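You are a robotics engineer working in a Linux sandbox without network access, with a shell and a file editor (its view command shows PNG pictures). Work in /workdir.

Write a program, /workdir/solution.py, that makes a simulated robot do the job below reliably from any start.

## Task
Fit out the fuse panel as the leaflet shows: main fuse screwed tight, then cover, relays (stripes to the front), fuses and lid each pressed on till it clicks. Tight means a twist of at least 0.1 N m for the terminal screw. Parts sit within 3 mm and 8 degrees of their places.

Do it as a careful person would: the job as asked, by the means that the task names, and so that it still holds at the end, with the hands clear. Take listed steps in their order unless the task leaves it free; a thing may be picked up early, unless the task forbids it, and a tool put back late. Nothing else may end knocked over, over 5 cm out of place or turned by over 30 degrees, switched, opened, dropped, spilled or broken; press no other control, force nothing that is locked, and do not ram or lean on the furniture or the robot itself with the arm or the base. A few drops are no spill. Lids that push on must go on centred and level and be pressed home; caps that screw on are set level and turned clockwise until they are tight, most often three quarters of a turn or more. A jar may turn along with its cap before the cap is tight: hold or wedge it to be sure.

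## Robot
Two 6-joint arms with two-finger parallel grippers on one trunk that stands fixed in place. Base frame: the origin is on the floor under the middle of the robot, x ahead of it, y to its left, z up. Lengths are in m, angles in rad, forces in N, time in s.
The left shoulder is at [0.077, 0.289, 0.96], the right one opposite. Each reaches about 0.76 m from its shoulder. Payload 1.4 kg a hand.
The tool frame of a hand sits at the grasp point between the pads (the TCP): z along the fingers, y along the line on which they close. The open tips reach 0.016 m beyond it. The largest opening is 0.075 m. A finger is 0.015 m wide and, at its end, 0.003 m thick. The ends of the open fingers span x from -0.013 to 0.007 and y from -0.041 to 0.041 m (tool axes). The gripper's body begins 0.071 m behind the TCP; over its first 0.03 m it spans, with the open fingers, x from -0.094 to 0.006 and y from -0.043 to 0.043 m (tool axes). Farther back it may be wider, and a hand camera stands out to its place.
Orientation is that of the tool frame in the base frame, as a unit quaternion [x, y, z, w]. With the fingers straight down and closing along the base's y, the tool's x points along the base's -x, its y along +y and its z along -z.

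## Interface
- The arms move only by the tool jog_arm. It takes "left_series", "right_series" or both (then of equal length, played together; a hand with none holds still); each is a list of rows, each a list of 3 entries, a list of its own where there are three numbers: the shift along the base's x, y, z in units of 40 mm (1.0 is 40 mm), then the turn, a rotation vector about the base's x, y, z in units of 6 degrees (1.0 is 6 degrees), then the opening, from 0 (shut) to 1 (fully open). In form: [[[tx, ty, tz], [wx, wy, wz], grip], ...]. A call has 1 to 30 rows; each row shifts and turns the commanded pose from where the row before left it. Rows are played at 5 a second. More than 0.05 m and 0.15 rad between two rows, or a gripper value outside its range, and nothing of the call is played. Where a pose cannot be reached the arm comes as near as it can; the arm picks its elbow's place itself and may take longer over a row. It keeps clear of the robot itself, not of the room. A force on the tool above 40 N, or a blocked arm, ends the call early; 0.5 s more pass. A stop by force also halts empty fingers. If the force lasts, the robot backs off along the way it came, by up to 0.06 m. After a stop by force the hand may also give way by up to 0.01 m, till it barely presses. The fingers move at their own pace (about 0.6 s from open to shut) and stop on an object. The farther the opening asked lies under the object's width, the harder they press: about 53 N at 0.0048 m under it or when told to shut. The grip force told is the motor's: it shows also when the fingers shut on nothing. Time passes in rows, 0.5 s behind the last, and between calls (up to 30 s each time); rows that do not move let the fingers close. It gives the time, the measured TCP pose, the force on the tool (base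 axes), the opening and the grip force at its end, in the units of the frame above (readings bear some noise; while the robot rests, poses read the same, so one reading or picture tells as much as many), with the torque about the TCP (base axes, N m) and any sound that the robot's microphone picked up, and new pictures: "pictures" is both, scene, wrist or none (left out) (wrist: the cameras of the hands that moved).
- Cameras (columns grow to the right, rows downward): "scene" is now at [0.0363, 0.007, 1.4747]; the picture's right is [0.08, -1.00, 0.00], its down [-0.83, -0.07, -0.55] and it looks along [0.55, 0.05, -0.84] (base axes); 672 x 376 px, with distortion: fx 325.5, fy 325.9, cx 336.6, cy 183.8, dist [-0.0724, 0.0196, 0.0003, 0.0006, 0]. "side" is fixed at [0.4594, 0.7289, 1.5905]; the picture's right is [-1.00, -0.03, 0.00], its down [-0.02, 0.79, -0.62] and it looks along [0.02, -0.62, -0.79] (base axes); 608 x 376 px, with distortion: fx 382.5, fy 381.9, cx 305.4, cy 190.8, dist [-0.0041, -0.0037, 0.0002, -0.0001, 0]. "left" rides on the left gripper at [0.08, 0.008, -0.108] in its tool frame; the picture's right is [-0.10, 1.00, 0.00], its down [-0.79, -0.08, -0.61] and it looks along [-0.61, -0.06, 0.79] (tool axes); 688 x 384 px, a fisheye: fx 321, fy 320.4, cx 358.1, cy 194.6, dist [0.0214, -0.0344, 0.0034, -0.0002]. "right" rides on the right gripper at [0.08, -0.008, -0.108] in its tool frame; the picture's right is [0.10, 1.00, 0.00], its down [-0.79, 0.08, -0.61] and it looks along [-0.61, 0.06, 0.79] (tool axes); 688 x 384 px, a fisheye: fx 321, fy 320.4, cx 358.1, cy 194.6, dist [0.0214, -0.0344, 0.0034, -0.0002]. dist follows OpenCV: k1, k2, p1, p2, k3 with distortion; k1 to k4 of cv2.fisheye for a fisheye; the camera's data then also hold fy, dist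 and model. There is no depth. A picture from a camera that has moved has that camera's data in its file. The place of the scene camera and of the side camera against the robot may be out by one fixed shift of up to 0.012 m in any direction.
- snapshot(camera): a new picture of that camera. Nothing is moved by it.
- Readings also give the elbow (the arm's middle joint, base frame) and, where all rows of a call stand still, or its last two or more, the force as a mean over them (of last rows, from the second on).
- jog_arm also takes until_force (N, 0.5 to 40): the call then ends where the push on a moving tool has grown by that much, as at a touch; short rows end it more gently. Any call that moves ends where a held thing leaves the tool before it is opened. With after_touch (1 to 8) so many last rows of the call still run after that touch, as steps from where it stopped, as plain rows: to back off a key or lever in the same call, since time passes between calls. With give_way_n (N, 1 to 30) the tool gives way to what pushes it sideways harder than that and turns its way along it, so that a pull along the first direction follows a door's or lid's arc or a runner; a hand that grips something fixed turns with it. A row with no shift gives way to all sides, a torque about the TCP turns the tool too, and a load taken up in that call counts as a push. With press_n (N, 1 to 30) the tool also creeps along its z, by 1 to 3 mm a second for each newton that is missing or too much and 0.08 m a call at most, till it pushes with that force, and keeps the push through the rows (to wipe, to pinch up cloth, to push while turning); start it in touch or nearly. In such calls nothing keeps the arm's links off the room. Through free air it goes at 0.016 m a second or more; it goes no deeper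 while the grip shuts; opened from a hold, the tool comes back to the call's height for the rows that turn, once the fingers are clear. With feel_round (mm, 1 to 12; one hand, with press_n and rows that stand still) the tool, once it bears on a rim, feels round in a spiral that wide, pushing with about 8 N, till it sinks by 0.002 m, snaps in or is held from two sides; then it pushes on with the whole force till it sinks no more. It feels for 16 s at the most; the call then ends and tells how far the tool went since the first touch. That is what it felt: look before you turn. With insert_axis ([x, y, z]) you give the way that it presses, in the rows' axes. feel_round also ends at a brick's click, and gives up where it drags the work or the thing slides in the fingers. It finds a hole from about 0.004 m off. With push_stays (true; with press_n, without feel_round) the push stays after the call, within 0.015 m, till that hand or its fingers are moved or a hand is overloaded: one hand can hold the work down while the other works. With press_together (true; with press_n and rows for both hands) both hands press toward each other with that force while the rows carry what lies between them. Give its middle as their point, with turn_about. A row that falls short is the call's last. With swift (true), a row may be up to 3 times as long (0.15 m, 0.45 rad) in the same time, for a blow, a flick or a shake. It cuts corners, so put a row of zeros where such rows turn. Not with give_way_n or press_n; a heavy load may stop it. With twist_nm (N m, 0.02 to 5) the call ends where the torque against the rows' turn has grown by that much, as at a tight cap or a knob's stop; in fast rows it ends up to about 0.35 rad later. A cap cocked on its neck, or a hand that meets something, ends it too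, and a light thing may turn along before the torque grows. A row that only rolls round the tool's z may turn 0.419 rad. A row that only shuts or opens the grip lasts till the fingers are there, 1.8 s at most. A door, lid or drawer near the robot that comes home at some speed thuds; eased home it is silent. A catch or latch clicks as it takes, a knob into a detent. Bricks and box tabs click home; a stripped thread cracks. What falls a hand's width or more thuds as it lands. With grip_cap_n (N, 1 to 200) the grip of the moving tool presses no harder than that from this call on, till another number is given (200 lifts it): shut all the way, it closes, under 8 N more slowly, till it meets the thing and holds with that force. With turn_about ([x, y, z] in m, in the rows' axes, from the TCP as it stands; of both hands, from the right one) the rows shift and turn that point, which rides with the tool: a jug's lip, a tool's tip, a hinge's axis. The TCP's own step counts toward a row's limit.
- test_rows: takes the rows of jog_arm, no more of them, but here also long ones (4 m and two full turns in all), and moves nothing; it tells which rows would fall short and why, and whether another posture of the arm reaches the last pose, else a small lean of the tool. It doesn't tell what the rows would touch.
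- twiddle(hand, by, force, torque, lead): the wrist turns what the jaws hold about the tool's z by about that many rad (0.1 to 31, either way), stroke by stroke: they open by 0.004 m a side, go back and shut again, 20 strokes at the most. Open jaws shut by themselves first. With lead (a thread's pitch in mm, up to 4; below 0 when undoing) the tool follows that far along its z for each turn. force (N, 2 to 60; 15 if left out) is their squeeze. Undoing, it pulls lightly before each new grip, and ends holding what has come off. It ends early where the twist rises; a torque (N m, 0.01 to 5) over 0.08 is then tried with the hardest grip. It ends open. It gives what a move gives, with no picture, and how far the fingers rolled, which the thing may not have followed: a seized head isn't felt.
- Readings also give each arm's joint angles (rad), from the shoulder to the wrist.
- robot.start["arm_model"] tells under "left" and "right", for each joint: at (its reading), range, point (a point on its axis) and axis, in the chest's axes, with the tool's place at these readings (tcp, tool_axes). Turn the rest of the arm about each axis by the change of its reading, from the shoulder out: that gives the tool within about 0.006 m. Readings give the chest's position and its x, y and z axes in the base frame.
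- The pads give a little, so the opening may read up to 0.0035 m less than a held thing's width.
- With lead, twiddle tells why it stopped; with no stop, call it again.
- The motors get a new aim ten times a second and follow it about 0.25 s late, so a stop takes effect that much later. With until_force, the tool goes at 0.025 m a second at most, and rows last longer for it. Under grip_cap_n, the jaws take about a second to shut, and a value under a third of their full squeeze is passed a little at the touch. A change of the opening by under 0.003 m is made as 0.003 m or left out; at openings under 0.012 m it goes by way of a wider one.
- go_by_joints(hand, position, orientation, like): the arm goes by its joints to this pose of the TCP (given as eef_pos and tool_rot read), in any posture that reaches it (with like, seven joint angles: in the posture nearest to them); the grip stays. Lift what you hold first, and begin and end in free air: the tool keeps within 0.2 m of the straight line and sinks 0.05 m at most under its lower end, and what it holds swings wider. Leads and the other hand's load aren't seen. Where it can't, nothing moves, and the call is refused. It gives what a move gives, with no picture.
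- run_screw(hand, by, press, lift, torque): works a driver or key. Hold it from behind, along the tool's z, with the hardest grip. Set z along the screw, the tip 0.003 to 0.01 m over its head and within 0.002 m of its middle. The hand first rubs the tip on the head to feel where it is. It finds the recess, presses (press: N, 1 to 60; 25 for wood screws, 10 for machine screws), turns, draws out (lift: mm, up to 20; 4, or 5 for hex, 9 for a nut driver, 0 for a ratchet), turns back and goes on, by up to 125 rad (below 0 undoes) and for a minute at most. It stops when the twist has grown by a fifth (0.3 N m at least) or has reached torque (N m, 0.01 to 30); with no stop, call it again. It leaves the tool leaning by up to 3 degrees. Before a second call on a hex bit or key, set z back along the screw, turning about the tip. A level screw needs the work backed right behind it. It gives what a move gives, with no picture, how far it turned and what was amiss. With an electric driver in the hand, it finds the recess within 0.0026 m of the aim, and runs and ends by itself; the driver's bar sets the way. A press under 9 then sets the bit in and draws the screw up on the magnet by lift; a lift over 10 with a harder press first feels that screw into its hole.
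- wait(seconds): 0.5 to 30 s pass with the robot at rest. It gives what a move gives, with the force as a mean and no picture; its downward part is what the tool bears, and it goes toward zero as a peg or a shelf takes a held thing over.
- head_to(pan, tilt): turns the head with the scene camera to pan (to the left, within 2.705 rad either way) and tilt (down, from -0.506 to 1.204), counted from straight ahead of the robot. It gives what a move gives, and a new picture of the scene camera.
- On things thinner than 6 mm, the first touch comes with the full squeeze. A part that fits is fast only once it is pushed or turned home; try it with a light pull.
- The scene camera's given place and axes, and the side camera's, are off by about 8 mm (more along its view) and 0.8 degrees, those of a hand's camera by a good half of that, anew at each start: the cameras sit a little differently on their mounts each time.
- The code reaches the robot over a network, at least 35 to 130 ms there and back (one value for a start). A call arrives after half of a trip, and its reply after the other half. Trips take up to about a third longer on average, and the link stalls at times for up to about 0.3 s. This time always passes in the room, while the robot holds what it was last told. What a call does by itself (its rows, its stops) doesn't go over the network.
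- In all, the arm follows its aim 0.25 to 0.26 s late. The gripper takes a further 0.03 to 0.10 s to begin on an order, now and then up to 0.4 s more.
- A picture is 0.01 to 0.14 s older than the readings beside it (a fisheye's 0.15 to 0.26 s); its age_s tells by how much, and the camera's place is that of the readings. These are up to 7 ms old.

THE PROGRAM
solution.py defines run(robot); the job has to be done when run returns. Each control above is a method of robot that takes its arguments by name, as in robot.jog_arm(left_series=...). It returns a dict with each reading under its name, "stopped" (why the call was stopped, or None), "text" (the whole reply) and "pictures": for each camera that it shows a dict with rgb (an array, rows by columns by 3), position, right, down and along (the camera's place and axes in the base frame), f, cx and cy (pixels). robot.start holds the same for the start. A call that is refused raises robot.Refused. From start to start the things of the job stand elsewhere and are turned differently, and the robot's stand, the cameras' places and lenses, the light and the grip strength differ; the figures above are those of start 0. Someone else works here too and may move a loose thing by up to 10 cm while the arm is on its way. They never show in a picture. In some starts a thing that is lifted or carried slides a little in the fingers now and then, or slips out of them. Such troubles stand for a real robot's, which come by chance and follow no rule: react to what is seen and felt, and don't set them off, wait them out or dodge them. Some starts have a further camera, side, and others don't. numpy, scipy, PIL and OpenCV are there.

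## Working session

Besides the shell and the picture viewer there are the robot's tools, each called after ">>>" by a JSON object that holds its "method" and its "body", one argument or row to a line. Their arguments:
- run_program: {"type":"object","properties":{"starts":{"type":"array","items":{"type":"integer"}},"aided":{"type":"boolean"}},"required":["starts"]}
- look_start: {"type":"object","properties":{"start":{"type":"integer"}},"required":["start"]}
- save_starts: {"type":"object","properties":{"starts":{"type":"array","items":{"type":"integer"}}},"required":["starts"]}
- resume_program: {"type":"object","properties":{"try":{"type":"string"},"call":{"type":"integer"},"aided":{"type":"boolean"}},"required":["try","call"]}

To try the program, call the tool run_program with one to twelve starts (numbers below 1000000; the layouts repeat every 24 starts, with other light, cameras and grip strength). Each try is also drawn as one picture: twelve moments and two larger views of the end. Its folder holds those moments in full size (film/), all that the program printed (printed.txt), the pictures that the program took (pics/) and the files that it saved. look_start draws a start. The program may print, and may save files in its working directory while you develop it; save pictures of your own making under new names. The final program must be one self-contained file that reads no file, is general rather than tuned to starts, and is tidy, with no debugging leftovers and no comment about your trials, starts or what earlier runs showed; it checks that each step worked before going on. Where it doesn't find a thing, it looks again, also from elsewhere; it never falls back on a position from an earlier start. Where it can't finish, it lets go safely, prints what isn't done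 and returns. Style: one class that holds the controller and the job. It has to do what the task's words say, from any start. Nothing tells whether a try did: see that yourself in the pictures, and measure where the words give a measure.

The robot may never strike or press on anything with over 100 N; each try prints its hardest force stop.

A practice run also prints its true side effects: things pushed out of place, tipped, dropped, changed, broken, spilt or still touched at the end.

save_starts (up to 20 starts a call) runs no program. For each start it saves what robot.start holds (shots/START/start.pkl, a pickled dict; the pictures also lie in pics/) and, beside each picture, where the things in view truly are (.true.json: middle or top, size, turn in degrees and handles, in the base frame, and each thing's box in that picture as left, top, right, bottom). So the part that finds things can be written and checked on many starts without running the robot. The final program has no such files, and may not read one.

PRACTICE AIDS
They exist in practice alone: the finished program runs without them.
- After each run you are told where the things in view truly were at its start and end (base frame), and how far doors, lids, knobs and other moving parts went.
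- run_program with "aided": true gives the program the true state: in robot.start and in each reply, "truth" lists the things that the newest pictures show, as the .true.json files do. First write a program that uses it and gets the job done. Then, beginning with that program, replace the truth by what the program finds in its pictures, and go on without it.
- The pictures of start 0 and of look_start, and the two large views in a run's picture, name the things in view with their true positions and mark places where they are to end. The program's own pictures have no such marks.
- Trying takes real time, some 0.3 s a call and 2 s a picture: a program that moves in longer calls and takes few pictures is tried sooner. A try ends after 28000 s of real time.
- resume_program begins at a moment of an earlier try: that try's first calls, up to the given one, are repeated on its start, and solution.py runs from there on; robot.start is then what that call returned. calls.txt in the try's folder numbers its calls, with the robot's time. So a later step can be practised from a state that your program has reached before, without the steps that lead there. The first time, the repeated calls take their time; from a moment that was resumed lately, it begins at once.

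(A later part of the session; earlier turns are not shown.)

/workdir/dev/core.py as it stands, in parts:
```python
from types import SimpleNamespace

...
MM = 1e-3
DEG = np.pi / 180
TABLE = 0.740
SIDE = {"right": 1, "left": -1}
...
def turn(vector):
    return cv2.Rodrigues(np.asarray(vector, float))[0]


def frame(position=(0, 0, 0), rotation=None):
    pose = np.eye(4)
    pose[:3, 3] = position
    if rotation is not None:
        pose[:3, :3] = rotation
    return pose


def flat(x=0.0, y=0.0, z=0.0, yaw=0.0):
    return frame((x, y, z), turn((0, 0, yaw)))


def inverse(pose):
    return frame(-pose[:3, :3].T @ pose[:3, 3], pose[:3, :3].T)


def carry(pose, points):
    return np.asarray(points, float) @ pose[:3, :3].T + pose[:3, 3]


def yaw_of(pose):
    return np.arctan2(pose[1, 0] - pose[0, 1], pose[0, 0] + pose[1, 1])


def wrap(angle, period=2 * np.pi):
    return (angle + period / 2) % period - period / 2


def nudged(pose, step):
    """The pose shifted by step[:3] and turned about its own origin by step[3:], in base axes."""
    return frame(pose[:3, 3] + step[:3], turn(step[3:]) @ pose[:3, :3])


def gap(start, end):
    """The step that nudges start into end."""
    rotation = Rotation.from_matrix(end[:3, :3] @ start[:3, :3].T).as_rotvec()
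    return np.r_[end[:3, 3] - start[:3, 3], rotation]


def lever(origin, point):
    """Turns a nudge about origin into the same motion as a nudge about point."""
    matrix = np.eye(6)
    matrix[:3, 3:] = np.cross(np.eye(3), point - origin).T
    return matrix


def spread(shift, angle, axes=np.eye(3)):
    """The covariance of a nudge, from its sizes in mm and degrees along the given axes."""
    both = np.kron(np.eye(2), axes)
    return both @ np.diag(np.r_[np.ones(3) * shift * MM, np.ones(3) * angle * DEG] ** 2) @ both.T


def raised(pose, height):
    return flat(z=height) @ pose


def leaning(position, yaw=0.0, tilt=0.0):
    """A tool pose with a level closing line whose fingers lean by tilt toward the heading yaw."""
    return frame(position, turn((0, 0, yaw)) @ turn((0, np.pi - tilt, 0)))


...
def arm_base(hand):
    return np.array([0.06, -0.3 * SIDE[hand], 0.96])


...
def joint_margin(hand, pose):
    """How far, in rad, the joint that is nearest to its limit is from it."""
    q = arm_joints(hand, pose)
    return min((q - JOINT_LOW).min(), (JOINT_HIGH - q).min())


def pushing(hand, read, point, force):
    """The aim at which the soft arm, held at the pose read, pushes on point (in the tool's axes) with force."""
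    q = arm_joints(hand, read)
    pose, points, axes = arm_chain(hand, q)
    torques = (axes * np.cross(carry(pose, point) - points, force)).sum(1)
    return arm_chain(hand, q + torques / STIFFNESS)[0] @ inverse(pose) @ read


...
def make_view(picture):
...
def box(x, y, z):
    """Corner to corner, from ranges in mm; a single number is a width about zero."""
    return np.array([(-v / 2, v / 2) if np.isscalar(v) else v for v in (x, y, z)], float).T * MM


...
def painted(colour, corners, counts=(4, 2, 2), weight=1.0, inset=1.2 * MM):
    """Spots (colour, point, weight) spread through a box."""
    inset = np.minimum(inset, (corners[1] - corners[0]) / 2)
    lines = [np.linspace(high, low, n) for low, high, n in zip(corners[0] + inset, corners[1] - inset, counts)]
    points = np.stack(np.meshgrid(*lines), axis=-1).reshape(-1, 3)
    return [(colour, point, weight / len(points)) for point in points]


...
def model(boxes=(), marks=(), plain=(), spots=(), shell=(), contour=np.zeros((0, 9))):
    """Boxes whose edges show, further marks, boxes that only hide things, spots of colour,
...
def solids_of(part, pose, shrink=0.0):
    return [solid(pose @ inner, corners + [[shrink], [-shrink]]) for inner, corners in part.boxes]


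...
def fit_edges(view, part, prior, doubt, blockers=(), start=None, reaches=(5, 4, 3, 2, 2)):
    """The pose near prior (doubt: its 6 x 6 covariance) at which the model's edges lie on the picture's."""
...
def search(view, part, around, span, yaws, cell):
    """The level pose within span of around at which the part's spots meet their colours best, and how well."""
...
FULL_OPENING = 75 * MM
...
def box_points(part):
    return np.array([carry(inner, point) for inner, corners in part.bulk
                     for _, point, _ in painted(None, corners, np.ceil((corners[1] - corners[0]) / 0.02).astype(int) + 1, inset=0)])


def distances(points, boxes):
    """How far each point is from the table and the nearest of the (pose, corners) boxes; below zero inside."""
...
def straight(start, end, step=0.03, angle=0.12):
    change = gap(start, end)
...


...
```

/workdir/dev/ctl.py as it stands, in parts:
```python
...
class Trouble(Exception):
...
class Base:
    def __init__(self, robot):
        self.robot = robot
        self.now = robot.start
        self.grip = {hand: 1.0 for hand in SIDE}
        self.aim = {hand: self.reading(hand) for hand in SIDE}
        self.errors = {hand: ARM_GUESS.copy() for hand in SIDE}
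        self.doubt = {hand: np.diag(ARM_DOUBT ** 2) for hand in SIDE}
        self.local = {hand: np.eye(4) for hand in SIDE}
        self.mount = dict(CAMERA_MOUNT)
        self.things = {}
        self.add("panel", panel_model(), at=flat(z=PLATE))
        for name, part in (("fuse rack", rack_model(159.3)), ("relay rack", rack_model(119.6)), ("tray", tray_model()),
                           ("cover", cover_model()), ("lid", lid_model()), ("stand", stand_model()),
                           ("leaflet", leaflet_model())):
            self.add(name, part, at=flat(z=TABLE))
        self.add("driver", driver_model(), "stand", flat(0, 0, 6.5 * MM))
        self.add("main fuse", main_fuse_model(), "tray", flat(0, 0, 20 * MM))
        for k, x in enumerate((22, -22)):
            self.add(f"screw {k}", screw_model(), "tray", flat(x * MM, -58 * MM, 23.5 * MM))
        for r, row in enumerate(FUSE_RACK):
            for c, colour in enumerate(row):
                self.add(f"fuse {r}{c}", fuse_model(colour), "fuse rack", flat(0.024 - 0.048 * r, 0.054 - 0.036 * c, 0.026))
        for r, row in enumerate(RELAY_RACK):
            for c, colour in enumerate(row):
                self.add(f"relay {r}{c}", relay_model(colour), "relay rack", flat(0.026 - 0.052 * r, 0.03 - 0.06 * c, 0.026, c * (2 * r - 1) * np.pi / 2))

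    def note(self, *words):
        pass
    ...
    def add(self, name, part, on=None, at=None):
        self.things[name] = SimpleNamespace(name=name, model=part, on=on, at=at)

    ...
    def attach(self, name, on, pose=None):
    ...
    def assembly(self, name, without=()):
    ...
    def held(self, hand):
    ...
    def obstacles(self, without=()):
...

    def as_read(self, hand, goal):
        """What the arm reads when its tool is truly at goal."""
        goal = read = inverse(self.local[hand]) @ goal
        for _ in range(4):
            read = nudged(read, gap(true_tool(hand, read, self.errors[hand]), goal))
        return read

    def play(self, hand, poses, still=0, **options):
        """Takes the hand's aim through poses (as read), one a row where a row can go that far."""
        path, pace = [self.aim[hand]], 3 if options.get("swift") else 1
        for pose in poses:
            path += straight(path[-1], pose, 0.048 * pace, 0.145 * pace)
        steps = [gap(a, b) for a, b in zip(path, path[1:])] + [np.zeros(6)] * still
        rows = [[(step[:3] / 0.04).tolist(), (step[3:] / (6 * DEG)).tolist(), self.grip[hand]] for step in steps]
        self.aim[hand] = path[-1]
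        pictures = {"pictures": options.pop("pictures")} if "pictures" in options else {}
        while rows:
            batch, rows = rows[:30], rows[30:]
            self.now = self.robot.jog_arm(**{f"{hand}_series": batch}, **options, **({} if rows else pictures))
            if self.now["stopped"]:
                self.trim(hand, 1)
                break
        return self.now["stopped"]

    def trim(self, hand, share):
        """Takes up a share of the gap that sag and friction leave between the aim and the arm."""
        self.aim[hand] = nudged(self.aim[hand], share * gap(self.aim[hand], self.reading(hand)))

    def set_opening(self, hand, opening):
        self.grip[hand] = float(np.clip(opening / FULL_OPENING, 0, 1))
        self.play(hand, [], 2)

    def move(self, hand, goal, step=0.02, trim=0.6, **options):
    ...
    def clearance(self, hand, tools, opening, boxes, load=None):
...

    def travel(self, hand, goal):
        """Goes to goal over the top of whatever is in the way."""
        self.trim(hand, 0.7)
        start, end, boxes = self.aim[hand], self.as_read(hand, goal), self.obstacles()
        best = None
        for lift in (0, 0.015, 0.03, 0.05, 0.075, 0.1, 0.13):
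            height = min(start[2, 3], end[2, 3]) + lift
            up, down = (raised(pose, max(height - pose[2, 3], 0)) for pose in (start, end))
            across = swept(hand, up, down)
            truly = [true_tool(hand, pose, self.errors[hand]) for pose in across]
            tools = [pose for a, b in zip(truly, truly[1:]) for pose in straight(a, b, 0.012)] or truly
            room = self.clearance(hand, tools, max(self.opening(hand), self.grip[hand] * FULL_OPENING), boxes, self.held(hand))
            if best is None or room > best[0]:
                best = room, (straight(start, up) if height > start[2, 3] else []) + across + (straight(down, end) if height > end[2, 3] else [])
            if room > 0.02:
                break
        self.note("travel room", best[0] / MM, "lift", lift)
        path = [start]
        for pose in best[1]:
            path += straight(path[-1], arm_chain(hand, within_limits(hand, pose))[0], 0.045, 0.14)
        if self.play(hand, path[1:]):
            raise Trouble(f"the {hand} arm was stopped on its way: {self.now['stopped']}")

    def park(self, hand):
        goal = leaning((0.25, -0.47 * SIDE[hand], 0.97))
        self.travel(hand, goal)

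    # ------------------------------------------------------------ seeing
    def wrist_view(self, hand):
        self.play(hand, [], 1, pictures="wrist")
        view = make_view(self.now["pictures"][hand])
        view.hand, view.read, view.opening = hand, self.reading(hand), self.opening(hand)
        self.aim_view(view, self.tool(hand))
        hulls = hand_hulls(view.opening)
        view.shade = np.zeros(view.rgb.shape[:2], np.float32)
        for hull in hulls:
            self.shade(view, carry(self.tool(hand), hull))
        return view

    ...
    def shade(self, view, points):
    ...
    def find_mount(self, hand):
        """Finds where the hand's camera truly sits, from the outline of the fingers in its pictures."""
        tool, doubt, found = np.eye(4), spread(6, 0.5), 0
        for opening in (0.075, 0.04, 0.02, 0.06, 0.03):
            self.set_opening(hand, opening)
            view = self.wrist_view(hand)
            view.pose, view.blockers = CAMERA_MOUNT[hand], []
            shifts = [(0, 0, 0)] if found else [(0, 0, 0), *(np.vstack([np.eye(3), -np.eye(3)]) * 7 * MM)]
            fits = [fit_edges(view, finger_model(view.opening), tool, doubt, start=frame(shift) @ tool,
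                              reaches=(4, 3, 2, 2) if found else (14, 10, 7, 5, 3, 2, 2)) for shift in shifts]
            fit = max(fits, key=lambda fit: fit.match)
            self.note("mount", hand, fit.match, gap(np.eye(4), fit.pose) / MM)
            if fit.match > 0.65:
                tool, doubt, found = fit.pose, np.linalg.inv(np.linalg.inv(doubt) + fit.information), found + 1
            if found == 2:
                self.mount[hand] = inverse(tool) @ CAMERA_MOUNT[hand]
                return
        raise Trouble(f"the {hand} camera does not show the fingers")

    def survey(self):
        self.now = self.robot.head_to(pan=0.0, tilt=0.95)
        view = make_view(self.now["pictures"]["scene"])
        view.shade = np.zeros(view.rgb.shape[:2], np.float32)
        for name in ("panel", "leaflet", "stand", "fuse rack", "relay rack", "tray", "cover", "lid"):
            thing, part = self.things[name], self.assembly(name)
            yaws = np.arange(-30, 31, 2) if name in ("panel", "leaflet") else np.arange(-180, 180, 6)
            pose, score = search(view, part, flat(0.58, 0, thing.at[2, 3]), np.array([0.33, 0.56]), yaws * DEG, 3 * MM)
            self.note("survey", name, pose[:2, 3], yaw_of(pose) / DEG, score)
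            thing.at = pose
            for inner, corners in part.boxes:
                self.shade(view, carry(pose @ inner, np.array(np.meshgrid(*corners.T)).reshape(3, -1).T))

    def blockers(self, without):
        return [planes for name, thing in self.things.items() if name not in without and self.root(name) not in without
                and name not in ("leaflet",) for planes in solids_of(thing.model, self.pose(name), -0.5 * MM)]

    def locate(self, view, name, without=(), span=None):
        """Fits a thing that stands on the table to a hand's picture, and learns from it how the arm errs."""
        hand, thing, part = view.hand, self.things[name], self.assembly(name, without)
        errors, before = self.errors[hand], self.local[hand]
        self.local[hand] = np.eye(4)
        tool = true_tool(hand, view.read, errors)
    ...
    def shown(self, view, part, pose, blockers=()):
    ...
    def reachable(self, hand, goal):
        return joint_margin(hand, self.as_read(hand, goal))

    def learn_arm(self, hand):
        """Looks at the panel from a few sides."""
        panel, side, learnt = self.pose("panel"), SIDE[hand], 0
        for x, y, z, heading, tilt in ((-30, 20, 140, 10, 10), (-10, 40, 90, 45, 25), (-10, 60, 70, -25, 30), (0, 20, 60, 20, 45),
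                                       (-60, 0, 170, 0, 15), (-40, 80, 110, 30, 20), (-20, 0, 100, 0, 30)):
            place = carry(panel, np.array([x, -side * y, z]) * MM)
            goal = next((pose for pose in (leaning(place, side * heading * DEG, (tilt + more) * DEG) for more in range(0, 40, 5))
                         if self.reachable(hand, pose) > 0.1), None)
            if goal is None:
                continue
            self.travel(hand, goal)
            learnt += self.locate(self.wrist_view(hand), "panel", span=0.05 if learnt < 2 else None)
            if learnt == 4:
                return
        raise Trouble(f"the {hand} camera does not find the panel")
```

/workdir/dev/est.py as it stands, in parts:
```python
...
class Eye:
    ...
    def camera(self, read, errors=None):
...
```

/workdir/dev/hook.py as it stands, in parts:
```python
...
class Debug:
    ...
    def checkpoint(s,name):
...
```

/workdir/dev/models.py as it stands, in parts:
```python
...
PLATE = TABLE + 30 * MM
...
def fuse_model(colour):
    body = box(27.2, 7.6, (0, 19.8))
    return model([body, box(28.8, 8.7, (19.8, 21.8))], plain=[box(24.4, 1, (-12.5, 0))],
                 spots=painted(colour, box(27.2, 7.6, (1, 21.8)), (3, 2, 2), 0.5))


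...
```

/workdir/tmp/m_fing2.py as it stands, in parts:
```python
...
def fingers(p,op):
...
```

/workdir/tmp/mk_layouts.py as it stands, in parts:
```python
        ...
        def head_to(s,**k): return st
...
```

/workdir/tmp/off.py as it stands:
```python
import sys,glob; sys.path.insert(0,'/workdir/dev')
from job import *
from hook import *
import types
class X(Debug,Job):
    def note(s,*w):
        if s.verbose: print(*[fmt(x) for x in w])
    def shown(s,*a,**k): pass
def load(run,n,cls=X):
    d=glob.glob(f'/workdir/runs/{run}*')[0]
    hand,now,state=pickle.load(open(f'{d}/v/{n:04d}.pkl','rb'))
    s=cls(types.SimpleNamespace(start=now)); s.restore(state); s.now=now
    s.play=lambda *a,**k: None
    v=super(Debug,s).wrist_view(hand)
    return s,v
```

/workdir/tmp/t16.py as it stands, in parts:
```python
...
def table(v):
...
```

```bash
cd /workdir; python - <<'E'
t=open('dev/ctl.py').read()
old=t[t.index('    def play('):t.index('    def trim(')]
new='''    def play(self, hand, poses, still=0, look=False, **options):
        """Takes the hand's aim through poses (as read), one a row where a row can go that far."""
        path, pace = [self.aim[hand]], 3 if options.get("swift") else 1
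        for pose in poses:
            path += straight(path[-1], pose, 0.048 * pace, 0.145 * pace)
        steps = [gap(a, b) for a, b in zip(path, path[1:])] + [np.zeros(6)] * max(still, look)
        rows = [[(step[:3] / 0.04).tolist(), (step[3:] / (6 * DEG)).tolist(), self.grip[hand]] for step in steps]
        self.aim[hand] = path[-1]
        while rows:
            batch, rows = rows[:30], rows[30:]
            pictures = {"pictures": "wrist"} if look and not rows else {}
            self.now = self.robot.jog_arm(**{f"{hand}_series": batch}, **options, **pictures)
            self.clicked |= "snap" in self.now["text"] or "click" in self.now["text"]
            if self.now["stopped"]:
                self.trim(hand, 1)
                break
        return self.now["stopped"]

'''
t=t.replace(old,new)
t=t.replace("        self.things = {}\n","        self.clicked = False\n        self.learnt = set()\n        self.things = {}\n")
t=t.replace('''        self.grip[hand] = float(np.clip(opening / FULL_OPENING, 0, 1))
        self.play(hand, [], 2)''','''        self.grip[hand] = float(opening / FULL_OPENING)
        self.play(hand, [], 1)''')
t=t.replace('''    def as_read(self, hand, goal):''','''    def as_read(self, hand, goal, rounds=3):''').replace("for _ in range(4):\n            read =","for _ in range(rounds):\n            read =")
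t=t.replace("joint_margin(hand, self.as_read(hand, goal))","joint_margin(hand, self.as_read(hand, goal, 1))")
t=t.replace('''    def travel(self, hand, goal):
        """Goes to goal over the top of whatever is in the way."""
        self.trim(hand, 0.7)
        start, end, boxes = self.aim[hand], self.as_read(hand, goal), self.obstacles()
''','''    def travel(self, hand, goal, look=False):
        """Goes to goal over the top of whatever is in the way."""
        self.trim(hand, 0.7)
        start, end, boxes = self.aim[hand], self.as_read(hand, goal), self.obstacles()
''')
t=t.replace("if self.play(hand, path[1:]):","if self.play(hand, path[1:], look=look):")
t=t.replace('''        goal = leaning((0.25, -0.47 * SIDE[hand], 0.97))
        self.travel(hand, goal)''','''        goal = leaning((0.25, -0.47 * SIDE[hand], 0.97))
        if np.linalg.norm(gap(self.tool(hand), goal)[:3]) > 0.05:
            self.travel(hand, goal)''')
t=t.replace('''        self.play(hand, [], 1, pictures="wrist")
        view = make_view''','''        if hand not in (self.now.get("pictures") or ()):
            self.play(hand, [], look=True)
        view = make_view''')
t=t.replace('''            self.set_opening(hand, opening)
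            view = self.wrist_view(hand)''','''            self.grip[hand] = opening / FULL_OPENING
            self.play(hand, [], 2, look=True)
            view = self.wrist_view(hand)''')
t=t.replace("self.things[name] = SimpleNamespace(name=name, model=part, on=on, at=at)","self.things[name] = SimpleNamespace(name=name, model=part, on=on, at=at, surveyed=None, found=False)")
old=t[t.index('    def survey('):t.index('    def blockers(')]
new='''    def survey(self):
        """Finds roughly, with the scene camera, the things that stand on the table."""
        for hand in SIDE:
            self.park(hand)
        self.now = self.robot.head_to(pan=0.0, tilt=0.95)
        view = make_view(self.now["pictures"]["scene"])
        view.shade = np.zeros(view.rgb.shape[:2], np.float32)
        for name in ("panel", "leaflet", "stand", "fuse rack", "relay rack", "tray", "cover", "lid"):
            thing, part = self.things[name], self.assembly(name)
            if thing.on is None and (thing.surveyed is None or name not in ("panel", "leaflet")):
                yaws = np.arange(-30, 31, 2) if name in ("panel", "leaflet") else np.arange(-90, 90, 6)
                around, span = flat(0.58, 0, thing.at[2, 3]), np.array([0.33, 0.56])
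                if thing.surveyed is not None:
                    around, span = thing.at, 0.14
                pose, score = search(view, part, around, span, yaws * DEG, 3 * MM)
                self.note("survey", name, pose[:2, 3], yaw_of(pose) / DEG, score)
                if thing.surveyed is None or np.linalg.norm(gap(thing.surveyed, pose)[:2]) > 0.008:
                    thing.at, thing.surveyed, thing.found = pose, pose, False
            for inner, corners in part.bulk:
                self.shade(view, carry(self.pose(name) @ inner, np.array(np.meshgrid(*corners.T)).reshape(3, -1).T))

'''
t=t.replace(old,new)
t=t.replace('''            self.travel(hand, goal)
            learnt +=''','''            self.travel(hand, goal, look=True)
            learnt +=''')
t=t.replace('''            if learnt == 4:
                return''','''            if learnt == 4:
                self.learnt.add(hand)
                return''')
open('dev/ctl.py','w').write(t)
E
cat > dev/job.py <<'E'
from ctl import *

CORNER = np.array([6, 0, 17.3]) * MM


def sizes(sides, **millimetres):
    return SimpleNamespace(sides=sides, **{key: value * MM for key, value in millimetres.items()})


# For each kind of part: from how many sides it can be taken, its width there, its top and foot, how deep the fingers
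# take it, and the heights over its seat at which it first hovers, at which it sticks if amiss, and to which it is tried.
KINDS = {
    "main": sizes(2, width=18.6, top=10.5, foot=-3.8, depth=9, hover=25, entry=2.7, trial=-2.5),
    "screw": sizes(24, width=11.0, top=4.5, foot=-11.5, depth=5, hover=25, entry=6, trial=-1),
    "driver": sizes(4, width=31.8, top=95, foot=0, depth=35, hover=50, entry=32, trial=25),
    "cover": sizes(2, width=28.8, top=29.3, foot=0, depth=15, hover=38, entry=17, trial=11.5),
    "relay": sizes(4, width=27.5, top=26, foot=-11, depth=14, hover=32, entry=11, trial=3.5),
    "fuse": sizes(2, width=8.7, top=21.8, foot=-12.5, depth=13, hover=32, entry=12.5, trial=5),
    "lid": sizes(2, width=69.4, top=63.9, foot=0, depth=13, hover=48, entry=8.4, trial=2),
}

# The places on the panel, as the leaflet shows them.
POSTS = [flat(x * MM, -113 * MM, 15.3 * MM) for x in (25.4, -25.4)]
RELAY_PLACES = [("blue", 24, -24), ("white", 24, -70), ("white", -24, -24), ("brown", -24, -70)]
FUSE_PLACES = [("green", 24, 112), ("yellow", 24, 81), ("red", 24, 50), ("orange", 24, 19),
               ("blue", -24, 112), ("orange", -24, 81), ("yellow", -24, 50), ("green", -24, 19)]
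THREAD, HEAD, RECESS, STROKE = 5.7 * MM, 4.5 * MM, 3.3 * MM, 94 * DEG


def kind(name):
    return KINDS[name.split()[0]]


def pinch(floor, ahead, heading, tilt):
    """The tool pose at which the fingers' lowest corner is at the height floor and so far ahead of the z axis."""
    tool = leaning((0, 0, 0), 0, tilt)
    return flat(yaw=heading) @ frame(np.array([ahead, 0, floor]) - carry(tool, CORNER)) @ tool


def grasp_of(name, heading, tilt):
    size = kind(name)
    if name == "driver":
        return leaning((0, 0, 73 * MM), heading, tilt)
    ahead = -2 * MM if size is KINDS["screw"] else size.depth / 2 * np.tan(tilt) - 6 * MM / np.cos(tilt)
    return pinch(size.top - size.depth, ahead, heading, tilt)


def heading_of(tool):
    return np.arctan2(-tool[0, 1], tool[1, 1])


def eased(start, end, count):
    share = np.arange(1, count + 1) / count
    return start + (end - start) * (share / 2 + (1 - np.cos(np.pi * share)) / 4)


class Job(Base):
    # ------------------------------------------------------------ finding the parts
    def fit_part(self, view, name, doubt, reaches=(5, 4, 3, 2, 2), start=None):
        prior = self.pose(name)
        blockers = [planes for other, thing in self.things.items() if other not in (name, "leaflet")
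                    for planes in solids_of(thing.model, self.pose(other), 0.3 * MM)]
        fit = fit_edges(view, self.things[name].model, prior, doubt, blockers, start, reaches)
        change = gap(np.eye(4), inverse(prior) @ fit.pose)
        self.note("fit", name, fit.match, fit.count, change[:3] / MM, change[3:] / DEG)
        self.shown(view, self.things[name].model, fit.pose, blockers)
        return fit

    def loose_on(self, root):
        return [name for name in ("driver", "main fuse") if self.things[name].on == root and not self.things[name].found]

    def use(self, hand):
        """Takes the other hand out of the way, and gets to know this one."""
        self.park("left" if hand == "right" else "right")
        if hand not in self.learnt:
            self.learn_arm(hand)

    def overlook(self, root):
        """Finds a thing that stands on the table, and what it carries, with the nearer hand's camera."""
        place = self.pose(root)[:3, 3] * (1, 1, 0) + (0, 0, TABLE + 0.125)
        hand = min(SIDE, key=lambda hand: np.linalg.norm(place - arm_base(hand)))
        self.use(hand)
        away = (place - arm_base(hand)) * (1, 1, 0)
        for swing, rise in ((0, 0), (20, 0.03), (-20, -0.005)):
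            poses = (leaning(place + (0, 0, rise) - back * away, np.arctan2(away[1], away[0]) + swing * DEG, tilt * DEG)
                     for back in np.arange(0.03, 0.4, 0.04) for tilt in (10, 15, 20, 25, 30))
            self.travel(hand, next(pose for pose in poses if self.reachable(hand, pose) > 0.15), look=True)
            view = self.wrist_view(hand)
            if self.locate(view, root, self.loose_on(root), span=0.05):
                for name in self.loose_on(root):
                    self.fit_loose(view, name)
                self.things[root].found = True
                return
        raise Trouble(f"the {root} is not where it was seen")

    def fit_loose(self, view, name):
        """Finds how the driver stands in its hole, or the main fuse lies on its rests."""
        pose = self.pose(name)
        if name == "driver":
            over = lever(carry(pose, (0, 0, 0.02)), pose[:3, 3])
            doubt = over @ spread(np.array([1.5, 1.5, 1]), np.array([1.5, 1.5, 30])) @ over.T
            starts = [pose @ flat(yaw=yaw * DEG) for yaw in (0, 30, -30)]
        else:
            doubt = spread(np.array([3, 2, 0.7]), np.array([0.5, 2, 4]), pose[:3, :3])
            starts = [pose]
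        fit = max((self.fit_part(view, name, doubt, start=start) for start in starts), key=lambda fit: fit.match)
        if fit.match > 0.35:
            self.attach(name, self.things[name].on, fit.pose)

    def sight(self, hand, name):
        """Makes sure of where a thing is, from close by."""
        root, view = self.root(name), self.wrist_view(hand)
        loose = self.loose_on(root)
        if not self.locate(view, root, loose) and not self.locate(view, root, loose, span=0.02):
            self.things[root].found = False
            raise Trouble(f"the {root} does not show where it should")
        if name in loose:
            self.fit_loose(view, name)

    def check_hold(self, hand):
        """Finds from the hand's picture how the held thing now sits in the fingers."""
        thing, tool = self.held(hand), self.tool(hand)
        if self.opening(hand) < kind(thing.name).width - 4.5 * MM:
            raise Trouble(f"the {thing.name} has left the fingers")
        if len(thing.model.marks):
            skew = 1.5 if thing.name == "lid" else 0.4
            over = lever(carry(tool, (0, 0, 0.008 * (thing.name != "driver"))), self.pose(thing.name)[:3, 3])
            doubt = over @ spread(np.array([0.3, 0.5, 1]), np.array([skew, 2.5, skew]), turn((0, 0, heading_of(tool)))) @ over.T
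            fit = self.fit_part(self.wrist_view(hand), thing.name, doubt)
            if fit.match > 0.4:
                self.attach(thing.name, hand, fit.pose)

    # ------------------------------------------------------------ choosing a grasp
    def grasps(self, name, pose, tilts=range(0, 56, 5)):
        """The grasps of a thing at pose that an arm can reach, each with the joints' margin."""
        size = kind(name)
        for hand in SIDE:
            for heading in np.arange(size.sides) * 2 * np.pi / size.sides:
                for tilt in np.array(tilts) * DEG:
                    grasp = grasp_of(name, heading, tilt)
                    if joint_margin(hand, pose @ grasp) > -0.3:
                        margin = min(self.reachable(hand, raised(pose @ grasp, lift)) for lift in (0, 0.04))
                        if margin > 0.04:
                            yield SimpleNamespace(hand=hand, grasp=grasp, tilt=tilt, margin=margin,
                                                  opening=min(size.width + 10 * MM, FULL_OPENING))

    def plan(self, name, pose, seats, grasps=None):
        """The best grasp with which a hand can take the thing from pose to one of the seats, or None."""
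        options, boxes = [], self.obstacles([name])
        for option in self.grasps(name, pose) if grasps is None else grasps:
            for seat in seats:
                if joint_margin(option.hand, seat @ option.grasp) > -0.3:
                    margin = min(option.margin, *[self.reachable(option.hand, raised(seat @ option.grasp, lift)) for lift in (0, 0.04)])
                    cost = 4 * max(0.45 - margin, 0) + abs(option.tilt - 15 * DEG) + 0.3 * (option.hand not in self.learnt)
                    if margin > 0.04:
                        options.append(SimpleNamespace(**vars(option), seat=seat, cost=cost))
        for option in sorted(options, key=lambda option: option.cost):
            if self.clearance(option.hand, [pose @ option.grasp, option.seat @ option.grasp], option.opening, boxes) > 0.3 * MM:
                return option

    def free_spots(self, name):
        """Places on the table with room all round, the handiest first."""
        spots = np.array([(x, y, TABLE + 0.025) for x in np.arange(0.32, 0.6, 0.02) for y in np.arange(-0.5, 0.51, 0.02)])
        boxes = [(flat(z=0.025) @ pose, corners * (1, 1, 0) + [[0, 0, -1], [0, 0, 1]]) for pose, corners in self.obstacles([name])]
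        radius = np.linalg.norm(box_points(self.things[name].model)[:, :2], axis=1).max()
        room = distances(spots + (0, 0, 0.2), boxes) - radius
        cost = np.linalg.norm(spots - self.pose(name)[:3, 3], axis=1) + 2 * np.abs(spots[:, 0] - 0.4) - 3 * np.minimum(room, 0.06)
        return [flat(*spots[k, :2], TABLE - kind(name).foot) for k in np.argsort(cost) if room[k] > 0.02]

    def plan_stopover(self, name, seats):
        """A plan that sets the thing down on the table, turned so that it can go on from there to a seat."""
        pose = self.pose(name)
        grasps, best = list(self.grasps(name, pose)), None
        for spot in self.free_spots(name)[:40:4]:
            for yaw in np.arange(-180, 180, 30) * DEG:
                first = self.plan(name, pose, [spot @ flat(yaw=yaw)], grasps)
                second = first and self.plan(name, first.seat, seats)
                if second and (best is None or first.cost + second.cost < best[0]):
                    best = first.cost + second.cost, first
            if best:
                return best[1]

    # ------------------------------------------------------------ taking, setting down and pressing
    def pick(self, name, plan):
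        hand, size = plan.hand, kind(name)
        self.note("pick", name, hand, "tilt", plan.tilt / DEG, "heading", heading_of(self.pose(name) @ plan.grasp) / DEG, "margin", plan.margin)
        self.use(hand)
        self.grip[hand] = plan.opening / FULL_OPENING
        self.travel(hand, raised(self.pose(name) @ plan.grasp, size.depth + 0.022), look=True)
        self.sight(hand, name)
        self.move(hand, raised(self.pose(name) @ plan.grasp, min(size.depth + 3 * MM, 0.018)), look=True)
        self.sight(hand, name)
        self.trim(hand, 0.6)
        self.play(hand, [self.as_read(hand, raised(self.pose(name) @ plan.grasp, height))
                         for height in np.linspace(min(size.depth, 0.015), -0.5 * MM, 4)])
        off = gap(np.eye(4), inverse(self.pose(name) @ plan.grasp) @ self.tool(hand))
        self.note("hold", name, off[:3] / MM, off[3:] / DEG)
        if np.linalg.norm(off[:3]) > 4 * MM:
            raise Trouble(f"the fingers did not get round the {name}")
        self.set_opening(hand, 0)
        self.force(hand, "shut")
        if not -4.5 * MM < self.opening(hand) - size.width < 2 * MM:
            self.set_opening(hand, plan.opening)
            raise Trouble(f"the fingers did not shut on the {name}")
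        # The pads centre and square the thing; along them it stays as it was met.
        self.things[name].on = hand
        self.things[name].at = inverse(plan.grasp @ nudged(np.eye(4), off * (1, 0, 1, 0, 1, 0)))
        self.move(hand, raised(self.tool(hand), size.entry + 6 * MM), 8 * MM, trim=1)

    def holding(self, hand, pose, force=0.0):
        """The aim that puts the held thing at pose and pushes it down with force."""
        at = self.held(hand).at
        return pushing(hand, self.as_read(hand, pose @ inverse(at)), at[:3, 3], (0, 0, -force))

    def height(self, hand, seat):
        """How far the held thing is over its seat."""
        off = gap(np.eye(4), inverse(seat) @ self.pose(self.held(hand).name))
        self.note("off seat", off[:3] / MM, off[3:] / DEG, "F", np.array(self.now[f"{hand}_contact_force"]), self.now["t"])
        return off[2]

    def line_up(self, hand, root, seat, heights):
        """Brings the held thing over a seat on root, nearer and nearer, looking at both each time."""
        name = self.held(hand).name
        for k, height in enumerate(heights):
            goal = raised(self.pose(root) @ seat, height) @ inverse(self.things[name].at)
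            if k == 0 and np.linalg.norm(gap(self.tool(hand), goal)[:2]) > 0.01:
                self.travel(hand, goal, look=True)
            else:
                self.move(hand, goal, 0.01, look=True)
            self.sight(hand, root)
            self.check_hold(hand)
            self.height(hand, self.pose(root) @ seat)
        return self.pose(root) @ seat

    def feel_round(self, hand, pose, radius):
        """Slides the held thing round pose in a widening spiral, so that it drops in, and back to the middle."""
        turns = np.linspace(0.3, 3, 22)
        circle = [flat(radius * t / 3 * np.cos(2 * np.pi * t), radius * t / 3 * np.sin(2 * np.pi * t)) for t in turns]
        self.play(hand, [self.holding(hand, shift @ pose, 1.5) for shift in circle + [np.eye(4)]])

    def enter(self, hand, root, seat):
        """Lowers the held thing into its seat on root until it is guided there."""
        name = self.held(hand).name
        size = kind(name)
        for attempt in range(4):
            place = self.line_up(hand, root, seat, (size.hover, size.entry + 3.5 * MM)[attempt > 0:])
            self.trim(hand, 0.6)
            self.play(hand, [self.holding(hand, raised(place, height)) for height in np.linspace(size.entry + 2 * MM, size.trial, 5)])
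            level = 0.6 * size.entry + 0.4 * max(size.trial, 0)
            if self.height(hand, place) > level or name in ("main fuse", "lid"):
                self.feel_round(hand, raised(place, min(size.entry - 4 * MM, 0.5 * (size.entry + size.trial))), (2.5 + attempt) * MM)
                self.play(hand, [self.holding(hand, raised(place, size.trial))])
            if self.height(hand, place) < level:
                return place
        raise Trouble(f"the {name} does not go into its place")

    def release(self, hand, on, pose):
        name = self.held(hand).name
        self.attach(name, on, pose)
        self.set_opening(hand, min(kind(name).width + (5 if kind(name) is KINDS["screw"] else 9) * MM, FULL_OPENING))
        self.move(hand, raised(self.tool(hand), kind(name).depth + 8 * MM), 0.01, trim=1)

    def set_down(self, hand, pose):
        name = self.held(hand).name
        self.travel(hand, raised(pose, 0.025) @ inverse(self.things[name].at), look=True)
        self.check_hold(hand)
        self.move(hand, raised(pose, -6 * MM) @ inverse(self.things[name].at), 4 * MM, until_force=4)
        self.height(hand, pose)
        self.trim(hand, 1)
        self.release(hand, None, pose)
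        self.things[name].found = False

    def fetch(self, name, seats):
        """Takes the thing so that it can go on one of the panel's seats, and tells on which."""
        seats = [self.pose("panel") @ seat for seat in seats]
        for _ in range(4):
            if not self.things[self.root(name)].found:
                self.overlook(self.root(name))
            plan = self.plan(name, self.pose(name), seats)
            if plan:
                self.pick(name, plan)
                return plan.hand, inverse(self.pose("panel")) @ plan.seat
            plan = self.plan_stopover(name, seats)
            if plan is None:
                break
            self.pick(name, plan)
            self.set_down(plan.hand, plan.seat)
        raise Trouble(f"no grasp takes the {name} to its place")

    def press_with_tips(self, hand, name):
        """Presses on the top of a thing with shut fingers until it clicks."""
        tool, top = self.tool(hand), self.pose(name) @ flat(z=kind(name).top)
        top = flat(*top[:3, 3]) @ pinch(0, 0, heading_of(tool), np.arccos(-tool[2, 2]))
        self.grip[hand] = 0.0
        self.move(hand, raised(top, 0.012), trim=1, still=3, look=True)
        self.locate(self.wrist_view(hand), "panel", [name])
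        self.move(hand, raised(top, 2 * MM), 4 * MM)
        aim = self.as_read(hand, top)
        for force in (8, 18, 26, 32, 36):
            if self.clicked or self.play(hand, [pushing(hand, aim, CORNER, (0, 0, -f)) for f in (force - 4, force)], 1):
                break
            self.force(hand, "tips")
        self.move(hand, raised(top, 0.025), 0.01, trim=0)

    def click_in(self, name, seats):
        hand, seat = self.fetch(name, seats)
        self.clicked = False
        place = self.enter(hand, "panel", seat)
        self.play(hand, [self.holding(hand, raised(place, height)) for height in np.linspace(kind(name).trial, 0, 4)[1:]])
        for force in (14, 20, 25):
            if self.clicked or self.height(hand, place) > 0.6 * kind(name).entry and force > 14:
                break
            self.play(hand, [self.holding(hand, place, f) for f in (force - 7, force - 3, force)], 1)
        self.height(hand, place)
        self.play(hand, [self.holding(hand, place)])
        self.release(hand, "panel", place)
        if not self.clicked:
            self.press_with_tips(hand, name)
        if not self.clicked:
            raise Trouble(f"the {name} did not click")

    # ------------------------------------------------------------ the main fuse and its screws
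    def lay_main_fuse(self):
        hand, seat = self.fetch("main fuse", [flat(0, -113 * MM, 14.3 * MM, yaw) for yaw in (0, np.pi)])
        self.release(hand, "panel", self.enter(hand, "panel", seat))

    def start_screw(self, name, post):
        hand, seat = self.fetch(name, [raised(post, THREAD) @ flat(yaw=yaw * DEG) for yaw in range(0, 360, 15)])
        place = self.enter(hand, "panel", seat)
        boxes, at = self.obstacles(), self.things[name].at
        turned = list(itertools.takewhile(
            lambda pose: self.reachable(hand, pose @ inverse(at)) > 0.05 and self.clearance(hand, [pose @ inverse(at)], 0.016, boxes) > 0,
            (place @ flat(yaw=-yaw * DEG) for yaw in range(8, 57, 8))))
        self.note("start turn", len(turned) * 8)
        self.play(hand, [self.holding(hand, raised(pose, -1.5 * MM)) for pose in turned], 1)
        self.height(hand, place)
        self.release(hand, "panel", place)

    def stroke_room(self, hand, at, post):
        """The lowest and highest yaw of the driver, held as at says, that the arm reaches over a post."""
        axis, boxes = self.pose("panel") @ raised(post, HEAD), self.obstacles(["driver"])
        away = axis[:3, 3] - arm_base(hand)
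        middle = np.arctan2(away[1], away[0]) - heading_of(axis @ inverse(at))

        def free(yaw):
            tool = axis @ flat(yaw=yaw) @ inverse(at)
            return self.reachable(hand, raised(tool, 0.005)) > 0.07 and self.clearance(hand, [tool], 0.032, boxes) > 0

        return [middle + sign * 4 * DEG * len(list(itertools.takewhile(free, middle + sign * np.arange(4, 73, 4) * DEG))) for sign in (-1, 1)]

    def fetch_driver(self):
        if not self.things["stand"].found:
            self.overlook("stand")
        pose, options = self.pose("driver"), []
        for option in self.grasps("driver", pose, range(40, 76, 5)):
            if self.clearance(option.hand, [pose @ option.grasp], option.opening, self.obstacles(["driver"])) > 0:
                sweep = min(np.ptp(self.stroke_room(option.hand, inverse(option.grasp), post)) for post in POSTS)
                options.append((min(sweep, 120 * DEG) + min(option.margin, 0.4) / 4 - option.tilt / 2, option))
        if not options:
            raise Trouble("no grasp takes the screwdriver")
        plan = max(options, key=lambda option: option[0])[1]
        self.pick("driver", plan)
        return plan.hand

    def twist(self, hand):
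        """The torque with which the screw resists the driver."""
        force = self.now.get(f"{hand}_mean force", self.now[f"{hand}_contact_force"])
        return self.now[f"{hand}_ft_torque"][2] + np.cross(self.tool(hand)[:3, 3] - self.pose("driver")[:3, 3], force)[2]

    def tighten(self, hand, name, post):
        """Runs a screw down in quarter turns: the leaning hand swings round it, lifts the tip and swings back."""
        low, high = self.stroke_room(hand, self.things["driver"].at, post)
        last = (low + high - STROKE) / 2
        first, rise = last + STROKE, (inverse(post) @ self.things[name].at)[2, 3]
        self.note("strokes", (high - low) / DEG, "from", heading_of(flat(yaw=first) @ inverse(self.things["driver"].at)) / DEG)

        def tip(yaw, height, force=0.0):
            return self.holding(hand, self.pose("panel") @ raised(post, rise + HEAD + height) @ flat(yaw=yaw), force)

        def lowered(yaw):
            return [tip(yaw, 2 * MM), tip(yaw, -RECESS), tip(yaw, -RECESS - 0.5 * MM, 2.5)]

        self.line_up(hand, "panel", raised(post, rise + HEAD) @ flat(yaw=first), (0.015, 0.004))
        self.trim(hand, 0.6)
        self.play(hand, lowered(first))
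        yaw = first
        for stroke in range(1, 50):
            turning = [tip(y, -RECESS - 0.5 * MM, 2.5) for y in eased(yaw, last, max(int((yaw - last) / STROKE * 9.5), 2))]
            back = [tip(y, 4.5 * MM) for y in (last, *eased(last, first, 7))]
            stopped = self.play(hand, turning + back + lowered(first), look=stroke % 4 == 0, swift=True, twist_nm=0.13)
            self.check_grip(hand)
            if stopped:
                yaw = last + wrap(yaw_of(inverse(self.pose("panel")) @ self.pose("driver")) - last)
                self.note("stopped at", (first - yaw) / DEG, "twist", self.twist(hand))
                slack = self.twist(hand)
                for further in (4, 8, 12):
                    self.play(hand, [tip(yaw - further * DEG, -RECESS - 0.5 * MM, 4)], 2)
                    self.note("twist", self.twist(hand), self.height(hand, self.pose("panel") @ raised(post, HEAD)))
                    if self.twist(hand) > 0.25:
                        self.trim(hand, 1)
                        self.move(hand, raised(self.tool(hand), 0.015), 5 * MM, trim=1)
                        self.things[name].at = post
                        return
                yaw = min(yaw - 12 * DEG + STROKE, first) if yaw - 12 * DEG < last + 20 * DEG else yaw - 12 * DEG
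                self.play(hand, [tip(yaw, 4.5 * MM)] + lowered(yaw))
                continue
            yaw, rise = first, max(rise - 0.25 * MM, 0)
            if stroke % 4 == 0:
                self.locate(self.wrist_view(hand), "panel")
                self.check_hold(hand)
            self.note("stroke", stroke, self.height(hand, self.pose("panel") @ raised(post, rise + HEAD) @ flat(yaw=first)) / MM, self.screw_truth())
        raise Trouble(f"the {name} does not get tight")

    def check_grip(self, hand):
        if self.opening(hand) < kind(self.held(hand).name).width - 4.5 * MM:
            raise Trouble(f"the {self.held(hand).name} has left the fingers")

    def put_driver_back(self, hand, home):
        place = self.enter(hand, "stand", home)
        self.play(hand, [self.holding(hand, raised(place, height)) for height in np.linspace(0.02, -1 * MM, 5)])
        self.height(hand, place)
        self.release(hand, "stand", place)

    # ------------------------------------------------------------ the job
    def get_ready(self):
        self.survey()
        for hand in SIDE:
            self.find_mount(hand)

    def use_driver(self):
        hand = self.fetch_driver()
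        home = inverse(self.pose("stand")) @ self.pose("driver")
        for k, post in enumerate(POSTS):
            self.tighten(hand, f"screw {k}", post)
            self.checkpoint(f"tight{k}")
        self.put_driver_back(hand, flat(0, 0, 6 * MM, yaw_of(home)))

    def next_of(self, word, colour):
        return next(name for name, thing in self.things.items()
                    if name.startswith(word + " ") and getattr(thing.model, "colour", None) == colour and thing.on != "panel")

    def steps(self):
        yield "getting ready", self.get_ready
        yield "main fuse", self.lay_main_fuse
        for k, post in enumerate(POSTS):
            yield f"screw {k}", lambda: self.start_screw(f"screw {k}", post)
        yield "tightening", self.use_driver
        yield "cover", lambda: self.click_in("cover", [flat(0, -113 * MM, 0, yaw) for yaw in (0, np.pi)])
        for k, (colour, x, y) in enumerate(RELAY_PLACES):
            yield f"relay {k}", lambda: self.click_in(self.next_of("relay", colour), [flat(x * MM, y * MM)])
        for k, (colour, x, y) in enumerate(FUSE_PLACES):
            yield f"fuse {k}", lambda: self.click_in(self.next_of("fuse", colour), [flat(x * MM, y * MM, 0, yaw) for yaw in (0, np.pi)])
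        yield "lid", lambda: self.click_in("lid", [flat(0, 0, -8.4 * MM, yaw) for yaw in (0, np.pi)])
E
sed -i 's/^from types import SimpleNamespace/import itertools\nfrom types import SimpleNamespace/' dev/core.py
python - <<'E'
m=open('/workdir/dev/models.py').read()
m=m.replace('''    return model([body, box(28.8, 8.7, (19.8, 21.8))], plain=[box(24.4, 1, (-12.5, 0))],
                 spots=painted(colour, box(27.2, 7.6, (1, 21.8)), (3, 2, 2), 0.5))''','''    return model([body, box(28.8, 8.7, (19.8, 21.8))], plain=[box(24.4, 1, (-12.5, 0))],
                 spots=painted(colour, box(27.2, 7.6, (1, 21.8)), (3, 2, 2), 0.5))''')
open('/workdir/dev/models.py','w').write(m)
j=open('/workdir/dev/job.py').read()
j=j.replace('''if name.startswith(word + " ") and getattr(thing.model, "colour", None) == colour and thing.on != "panel")''','''if name.startswith(word + " ") and name[-1].isdigit() and thing.model.spots[0][0] == colour and thing.on != "panel")''')
open('/workdir/dev/job.py','w').write(j)
h=open('/workdir/dev/hook.py').read()
h+='''    def screw_truth(s): return [(t['yaw'],t['foot_top_z'][1]) for t in s.last_truth if 'terminal screw' in t['name'] and t['centre'][2]>0.775]
'''
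open('/workdir/dev/hook.py','w').write(h)
E
cat > tmp/dry.py <<'E'
from off import *
import sys,time
L=pickle.load(open('layouts.pkl','rb'))
def mean_pose(T,word,z,dyaw=90,off=(0,0)):
    t=[t for t in T if word(t['name'])]
    return t
def setup(n):
    st=pickle.load(open(f'../shots/{n}/start.pkl','rb')); s=X(SimpleNamespace(start=st)); s.verbose=False
    s.errors={h:np.zeros(18) for h in SIDE}; s.learnt=set(SIDE)
    for k,a in L[n]['at'].items(): s.things['stand' if k=='screwdriver' else k].at=a
    T=L[n]['truth']
    def one(name): return next((t for t in T if t['name']==name),None)
    if n==18: s.things['panel'].at=flat(0.53,0.02,PLATE); s.things['leaflet'].at=flat(0.75,0,TABLE)
    if n==21: s.things['panel'].at=flat(0.465,-0.02,PLATE); s.things['leaflet'].at=flat(0.70,0,TABLE)
    miss=[]
    for name,key in (('cover','terminal cover'),('lid','fuse panel lid'),('stand','stubby screwdriver'),('tray','main fuse')):
        t=one(key)
        if t: s.things[name].at=flat(*t['centre'][:2],TABLE,wrap((t['yaw']+90+(16.7 if name=='stand' else 0))*DEG,np.pi))
        else: miss.append(name)
    return s,miss
if __name__=='__main__':
  for n in map(int,sys.argv[1:]) if len(sys.argv)>1 else range(24):
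    s,miss=setup(n); out=[]; t0=time.time()
    def fetch(name,seats):
        seats=[s.pose('panel')@x for x in seats]; p=s.plan(name,s.pose(name),seats); tag=''
        if not p:
            q=s.plan_stopover(name,seats)
            if q: s.attach(name,None,q.seat); p=s.plan(name,s.pose(name),seats); tag='*'
        out.append(f'{name[0]}{tag}{p.hand[0].upper()}{p.tilt/DEG:.0f}' if p else f'!!{name}({len(list(s.grasps(name,s.pose(name))))})')
        s.attach(name,'panel',p.seat if p else seats[0])
    s.click_in=fetch
    fetch("main fuse", [flat(0, -113 * MM, 14.3 * MM, yaw) for yaw in (0, np.pi)])
    for k,post in enumerate(POSTS): fetch(f'screw {k}',[raised(post, THREAD) @ flat(yaw=yaw * DEG) for yaw in range(0, 360, 15)])
    s.things['stand'].found=True
    s.pick=lambda name,p: out.append(f'D{p.hand[0].upper()}{p.tilt/DEG:.0f}:'+'/'.join(f'{np.ptp(s.stroke_room(p.hand,inverse(p.grasp),post))/DEG:.0f}' for post in POSTS))
    try: s.fetch_driver()
    except Trouble as e: out.append('!!driver')
    for k,(label,f) in enumerate(s.steps()):
        if k>=5: f()
    print(n,' '.join(out),miss,f'{time.time()-t0:.0f}s',flush=True)
E
cd tmp; timeout 560 python dry.py
```

```text
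0 mR35 sR40 sR30 DR60:120/136 cR35 rL50 rR45 rR40 rR35 fL25 fL30 fL30 fL35 fL15 fL20 fL20 fL25 lL35 ['stand'] 6s
1 !!main fuse(0) sR55 sR50 DR70:120/136 !!cover(5) rR50 rR45 rR40 r*R35 fL40 fL45 fL50 fL55 fL30 fL35 fL40 fL40 lL50 ['lid', 'stand'] 13s
2 mR25 sR35 sR25 DR40:144/144 cR50 rR40 rR20 rR20 rR15 fL15 fL15 fL20 fL25 fL15 fL15 fL15 fL15 lL25 [] 10s
3 mR25 sR20 sR15 DR40:144/144 !!cover(0) rR40 rR20 rR20 rR15 fL15 fL20 fL20 fL25 fL15 fL15 fL15 fL15 lL25 [] 12s
4 !!main fuse(2) sR50 sR40 DR45:120/144 !!cover(5) r*L35 rR35 rR35 rR25 fL25 fL25 fL30 fL30 fL15 fL15 fL15 fL20 lL35 [] 17s
5 mR30 sR40 sR30 DR40:136/144 !!cover(1) rR55 rR25 rR20 rR15 fL30 fL35 fL40 fL45 fL20 fL25 fL30 fL35 lL45 [] 9s
6 mR35 sR30 sR20 DR40:144/144 cR30 rR40 rR20 rR20 rR15 fL15 fL15 fL20 fL25 fL15 fL15 fL15 fL15 lL25 ['lid', 'stand'] 11s
7 mR45 sR40 sR30 DR40:128/144 cR50 r*R30 rR30 rR20 rR15 fL30 fL35 fL40 fL45 fL20 fL25 fL30 fL35 lL45 [] 8s
8 mR15 sR15 sR15 DR40:144/144 cR15 rR25 rR15 rR15 rR10 fL15 fL15 fL15 fL15 fL15 fL15 fL15 fL15 lL20 ['stand'] 14s
9 mR35 sR35 sR25 DR55:120/144 cR50 rL55 rR45 rL30 rR35 fL20 fL20 fL25 fL25 fL15 fL15 fL15 fL15 lL25 ['lid', 'stand'] 8s
10 mR25 sR25 sR20 DR40:128/144 cR35 rR55 rR30 rR30 rR20 fL15 fL15 fL20 fL20 fL15 fL15 fL15 fL15 lL20 ['stand'] 13s
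11 mR25 sR30 sR20 DR40:144/144 cR35 rR40 rR20 rR20 rR15 fL15 fL15 fL20 fL25 fL15 fL15 fL15 fL15 lL25 ['lid', 'stand'] 10s
12 mR35 sR45 sR35 DR50:120/144 !!cover(8) r*R45 rR40 rR35 rR30 fL25 fL25 fL25 fL30 fL15 fL15 fL15 fL20 lL30 [] 15s
13 mR40 sR50 sR40 DR40:128/144 cR35 rR30 rR30 rR25 rR20 fL30 fL35 fL40 fL45 fL20 fL25 fL30 fL35 lL45 ['stand'] 9s
14 mR35 sR35 sR25 DR60:120/144 !!cover(0) rL55 rL40 rL25 rR35 fL25 fL25 fL30 fL30 fL15 fL15 fL20 fL20 lL35 ['lid', 'stand'] 11s
15 mR30 sR35 sR25 DR55:120/144 !!cover(0) r*R50 rR40 rR40 rR30 fL25 fL30 fL30 fL35 fL15 fL20 fL20 fL25 lL35 ['lid', 'stand'] 9s
16 mR20 sR25 sR15 DR40:144/144 cR15 rR20 rR15 rR15 rR15 fL15 fL15 fL15 fL15 fL15 fL15 fL15 fL15 lL15 ['stand'] 9s
17 mR20 sR30 sR20 DR40:144/144 cR35 rR40 rR20 rR15 rR15 fL20 fL20 fL25 fL30 fL15 fL15 fL15 fL20 lL40 ['stand'] 10s
18 mR25 sR20 sR15 DR40:144/144 !!cover(4) rR50 rR25 rR25 rR15 fL20 fL20 fL25 fL30 fL15 fL15 fL15 fL20 lL30 ['stand'] 11s
19 !!main fuse(0) sR55 sR45 DR75:120/136 cR50 r*R55 rR50 rR50 rR40 fL35 fL40 fL40 fL45 fL25 fL30 fL30 fL35 lL45 ['stand'] 5s
20 mR35 sR35 sR25 DR40:144/144 cR15 rR35 rR20 rR15 rR15 fL15 fL20 fL25 fL30 fL15 fL15 fL15 fL20 lL30 ['stand'] 8s
21 mR15 sR15 sR15 DR40:144/144 cR10 rR15 rR15 rR15 rR0 !!fuse 01(12) !!fuse 03(12) !!fuse 13(10) fL20 !!fuse 11(11) !!fuse 02(12) !!fuse 10(12) !!fuse 12(10) lL25 ['lid', 'stand'] 138s
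22 mR20 sR30 sR20 DR40:144/144 cR10 rR35 rR20 rR20 rR15 fL15 fL15 fL20 fL20 fL15 fL15 fL15 fL15 lL30 ['stand'] 10s
23 mR20 sR25 sR15 DR40:144/144 !!cover(5) rR45 rR25 rR20 rR15 fL20 fL20 fL25 fL30 fL15 fL15 fL15 fL20 lR30 ['lid', 'stand'] 13s
```

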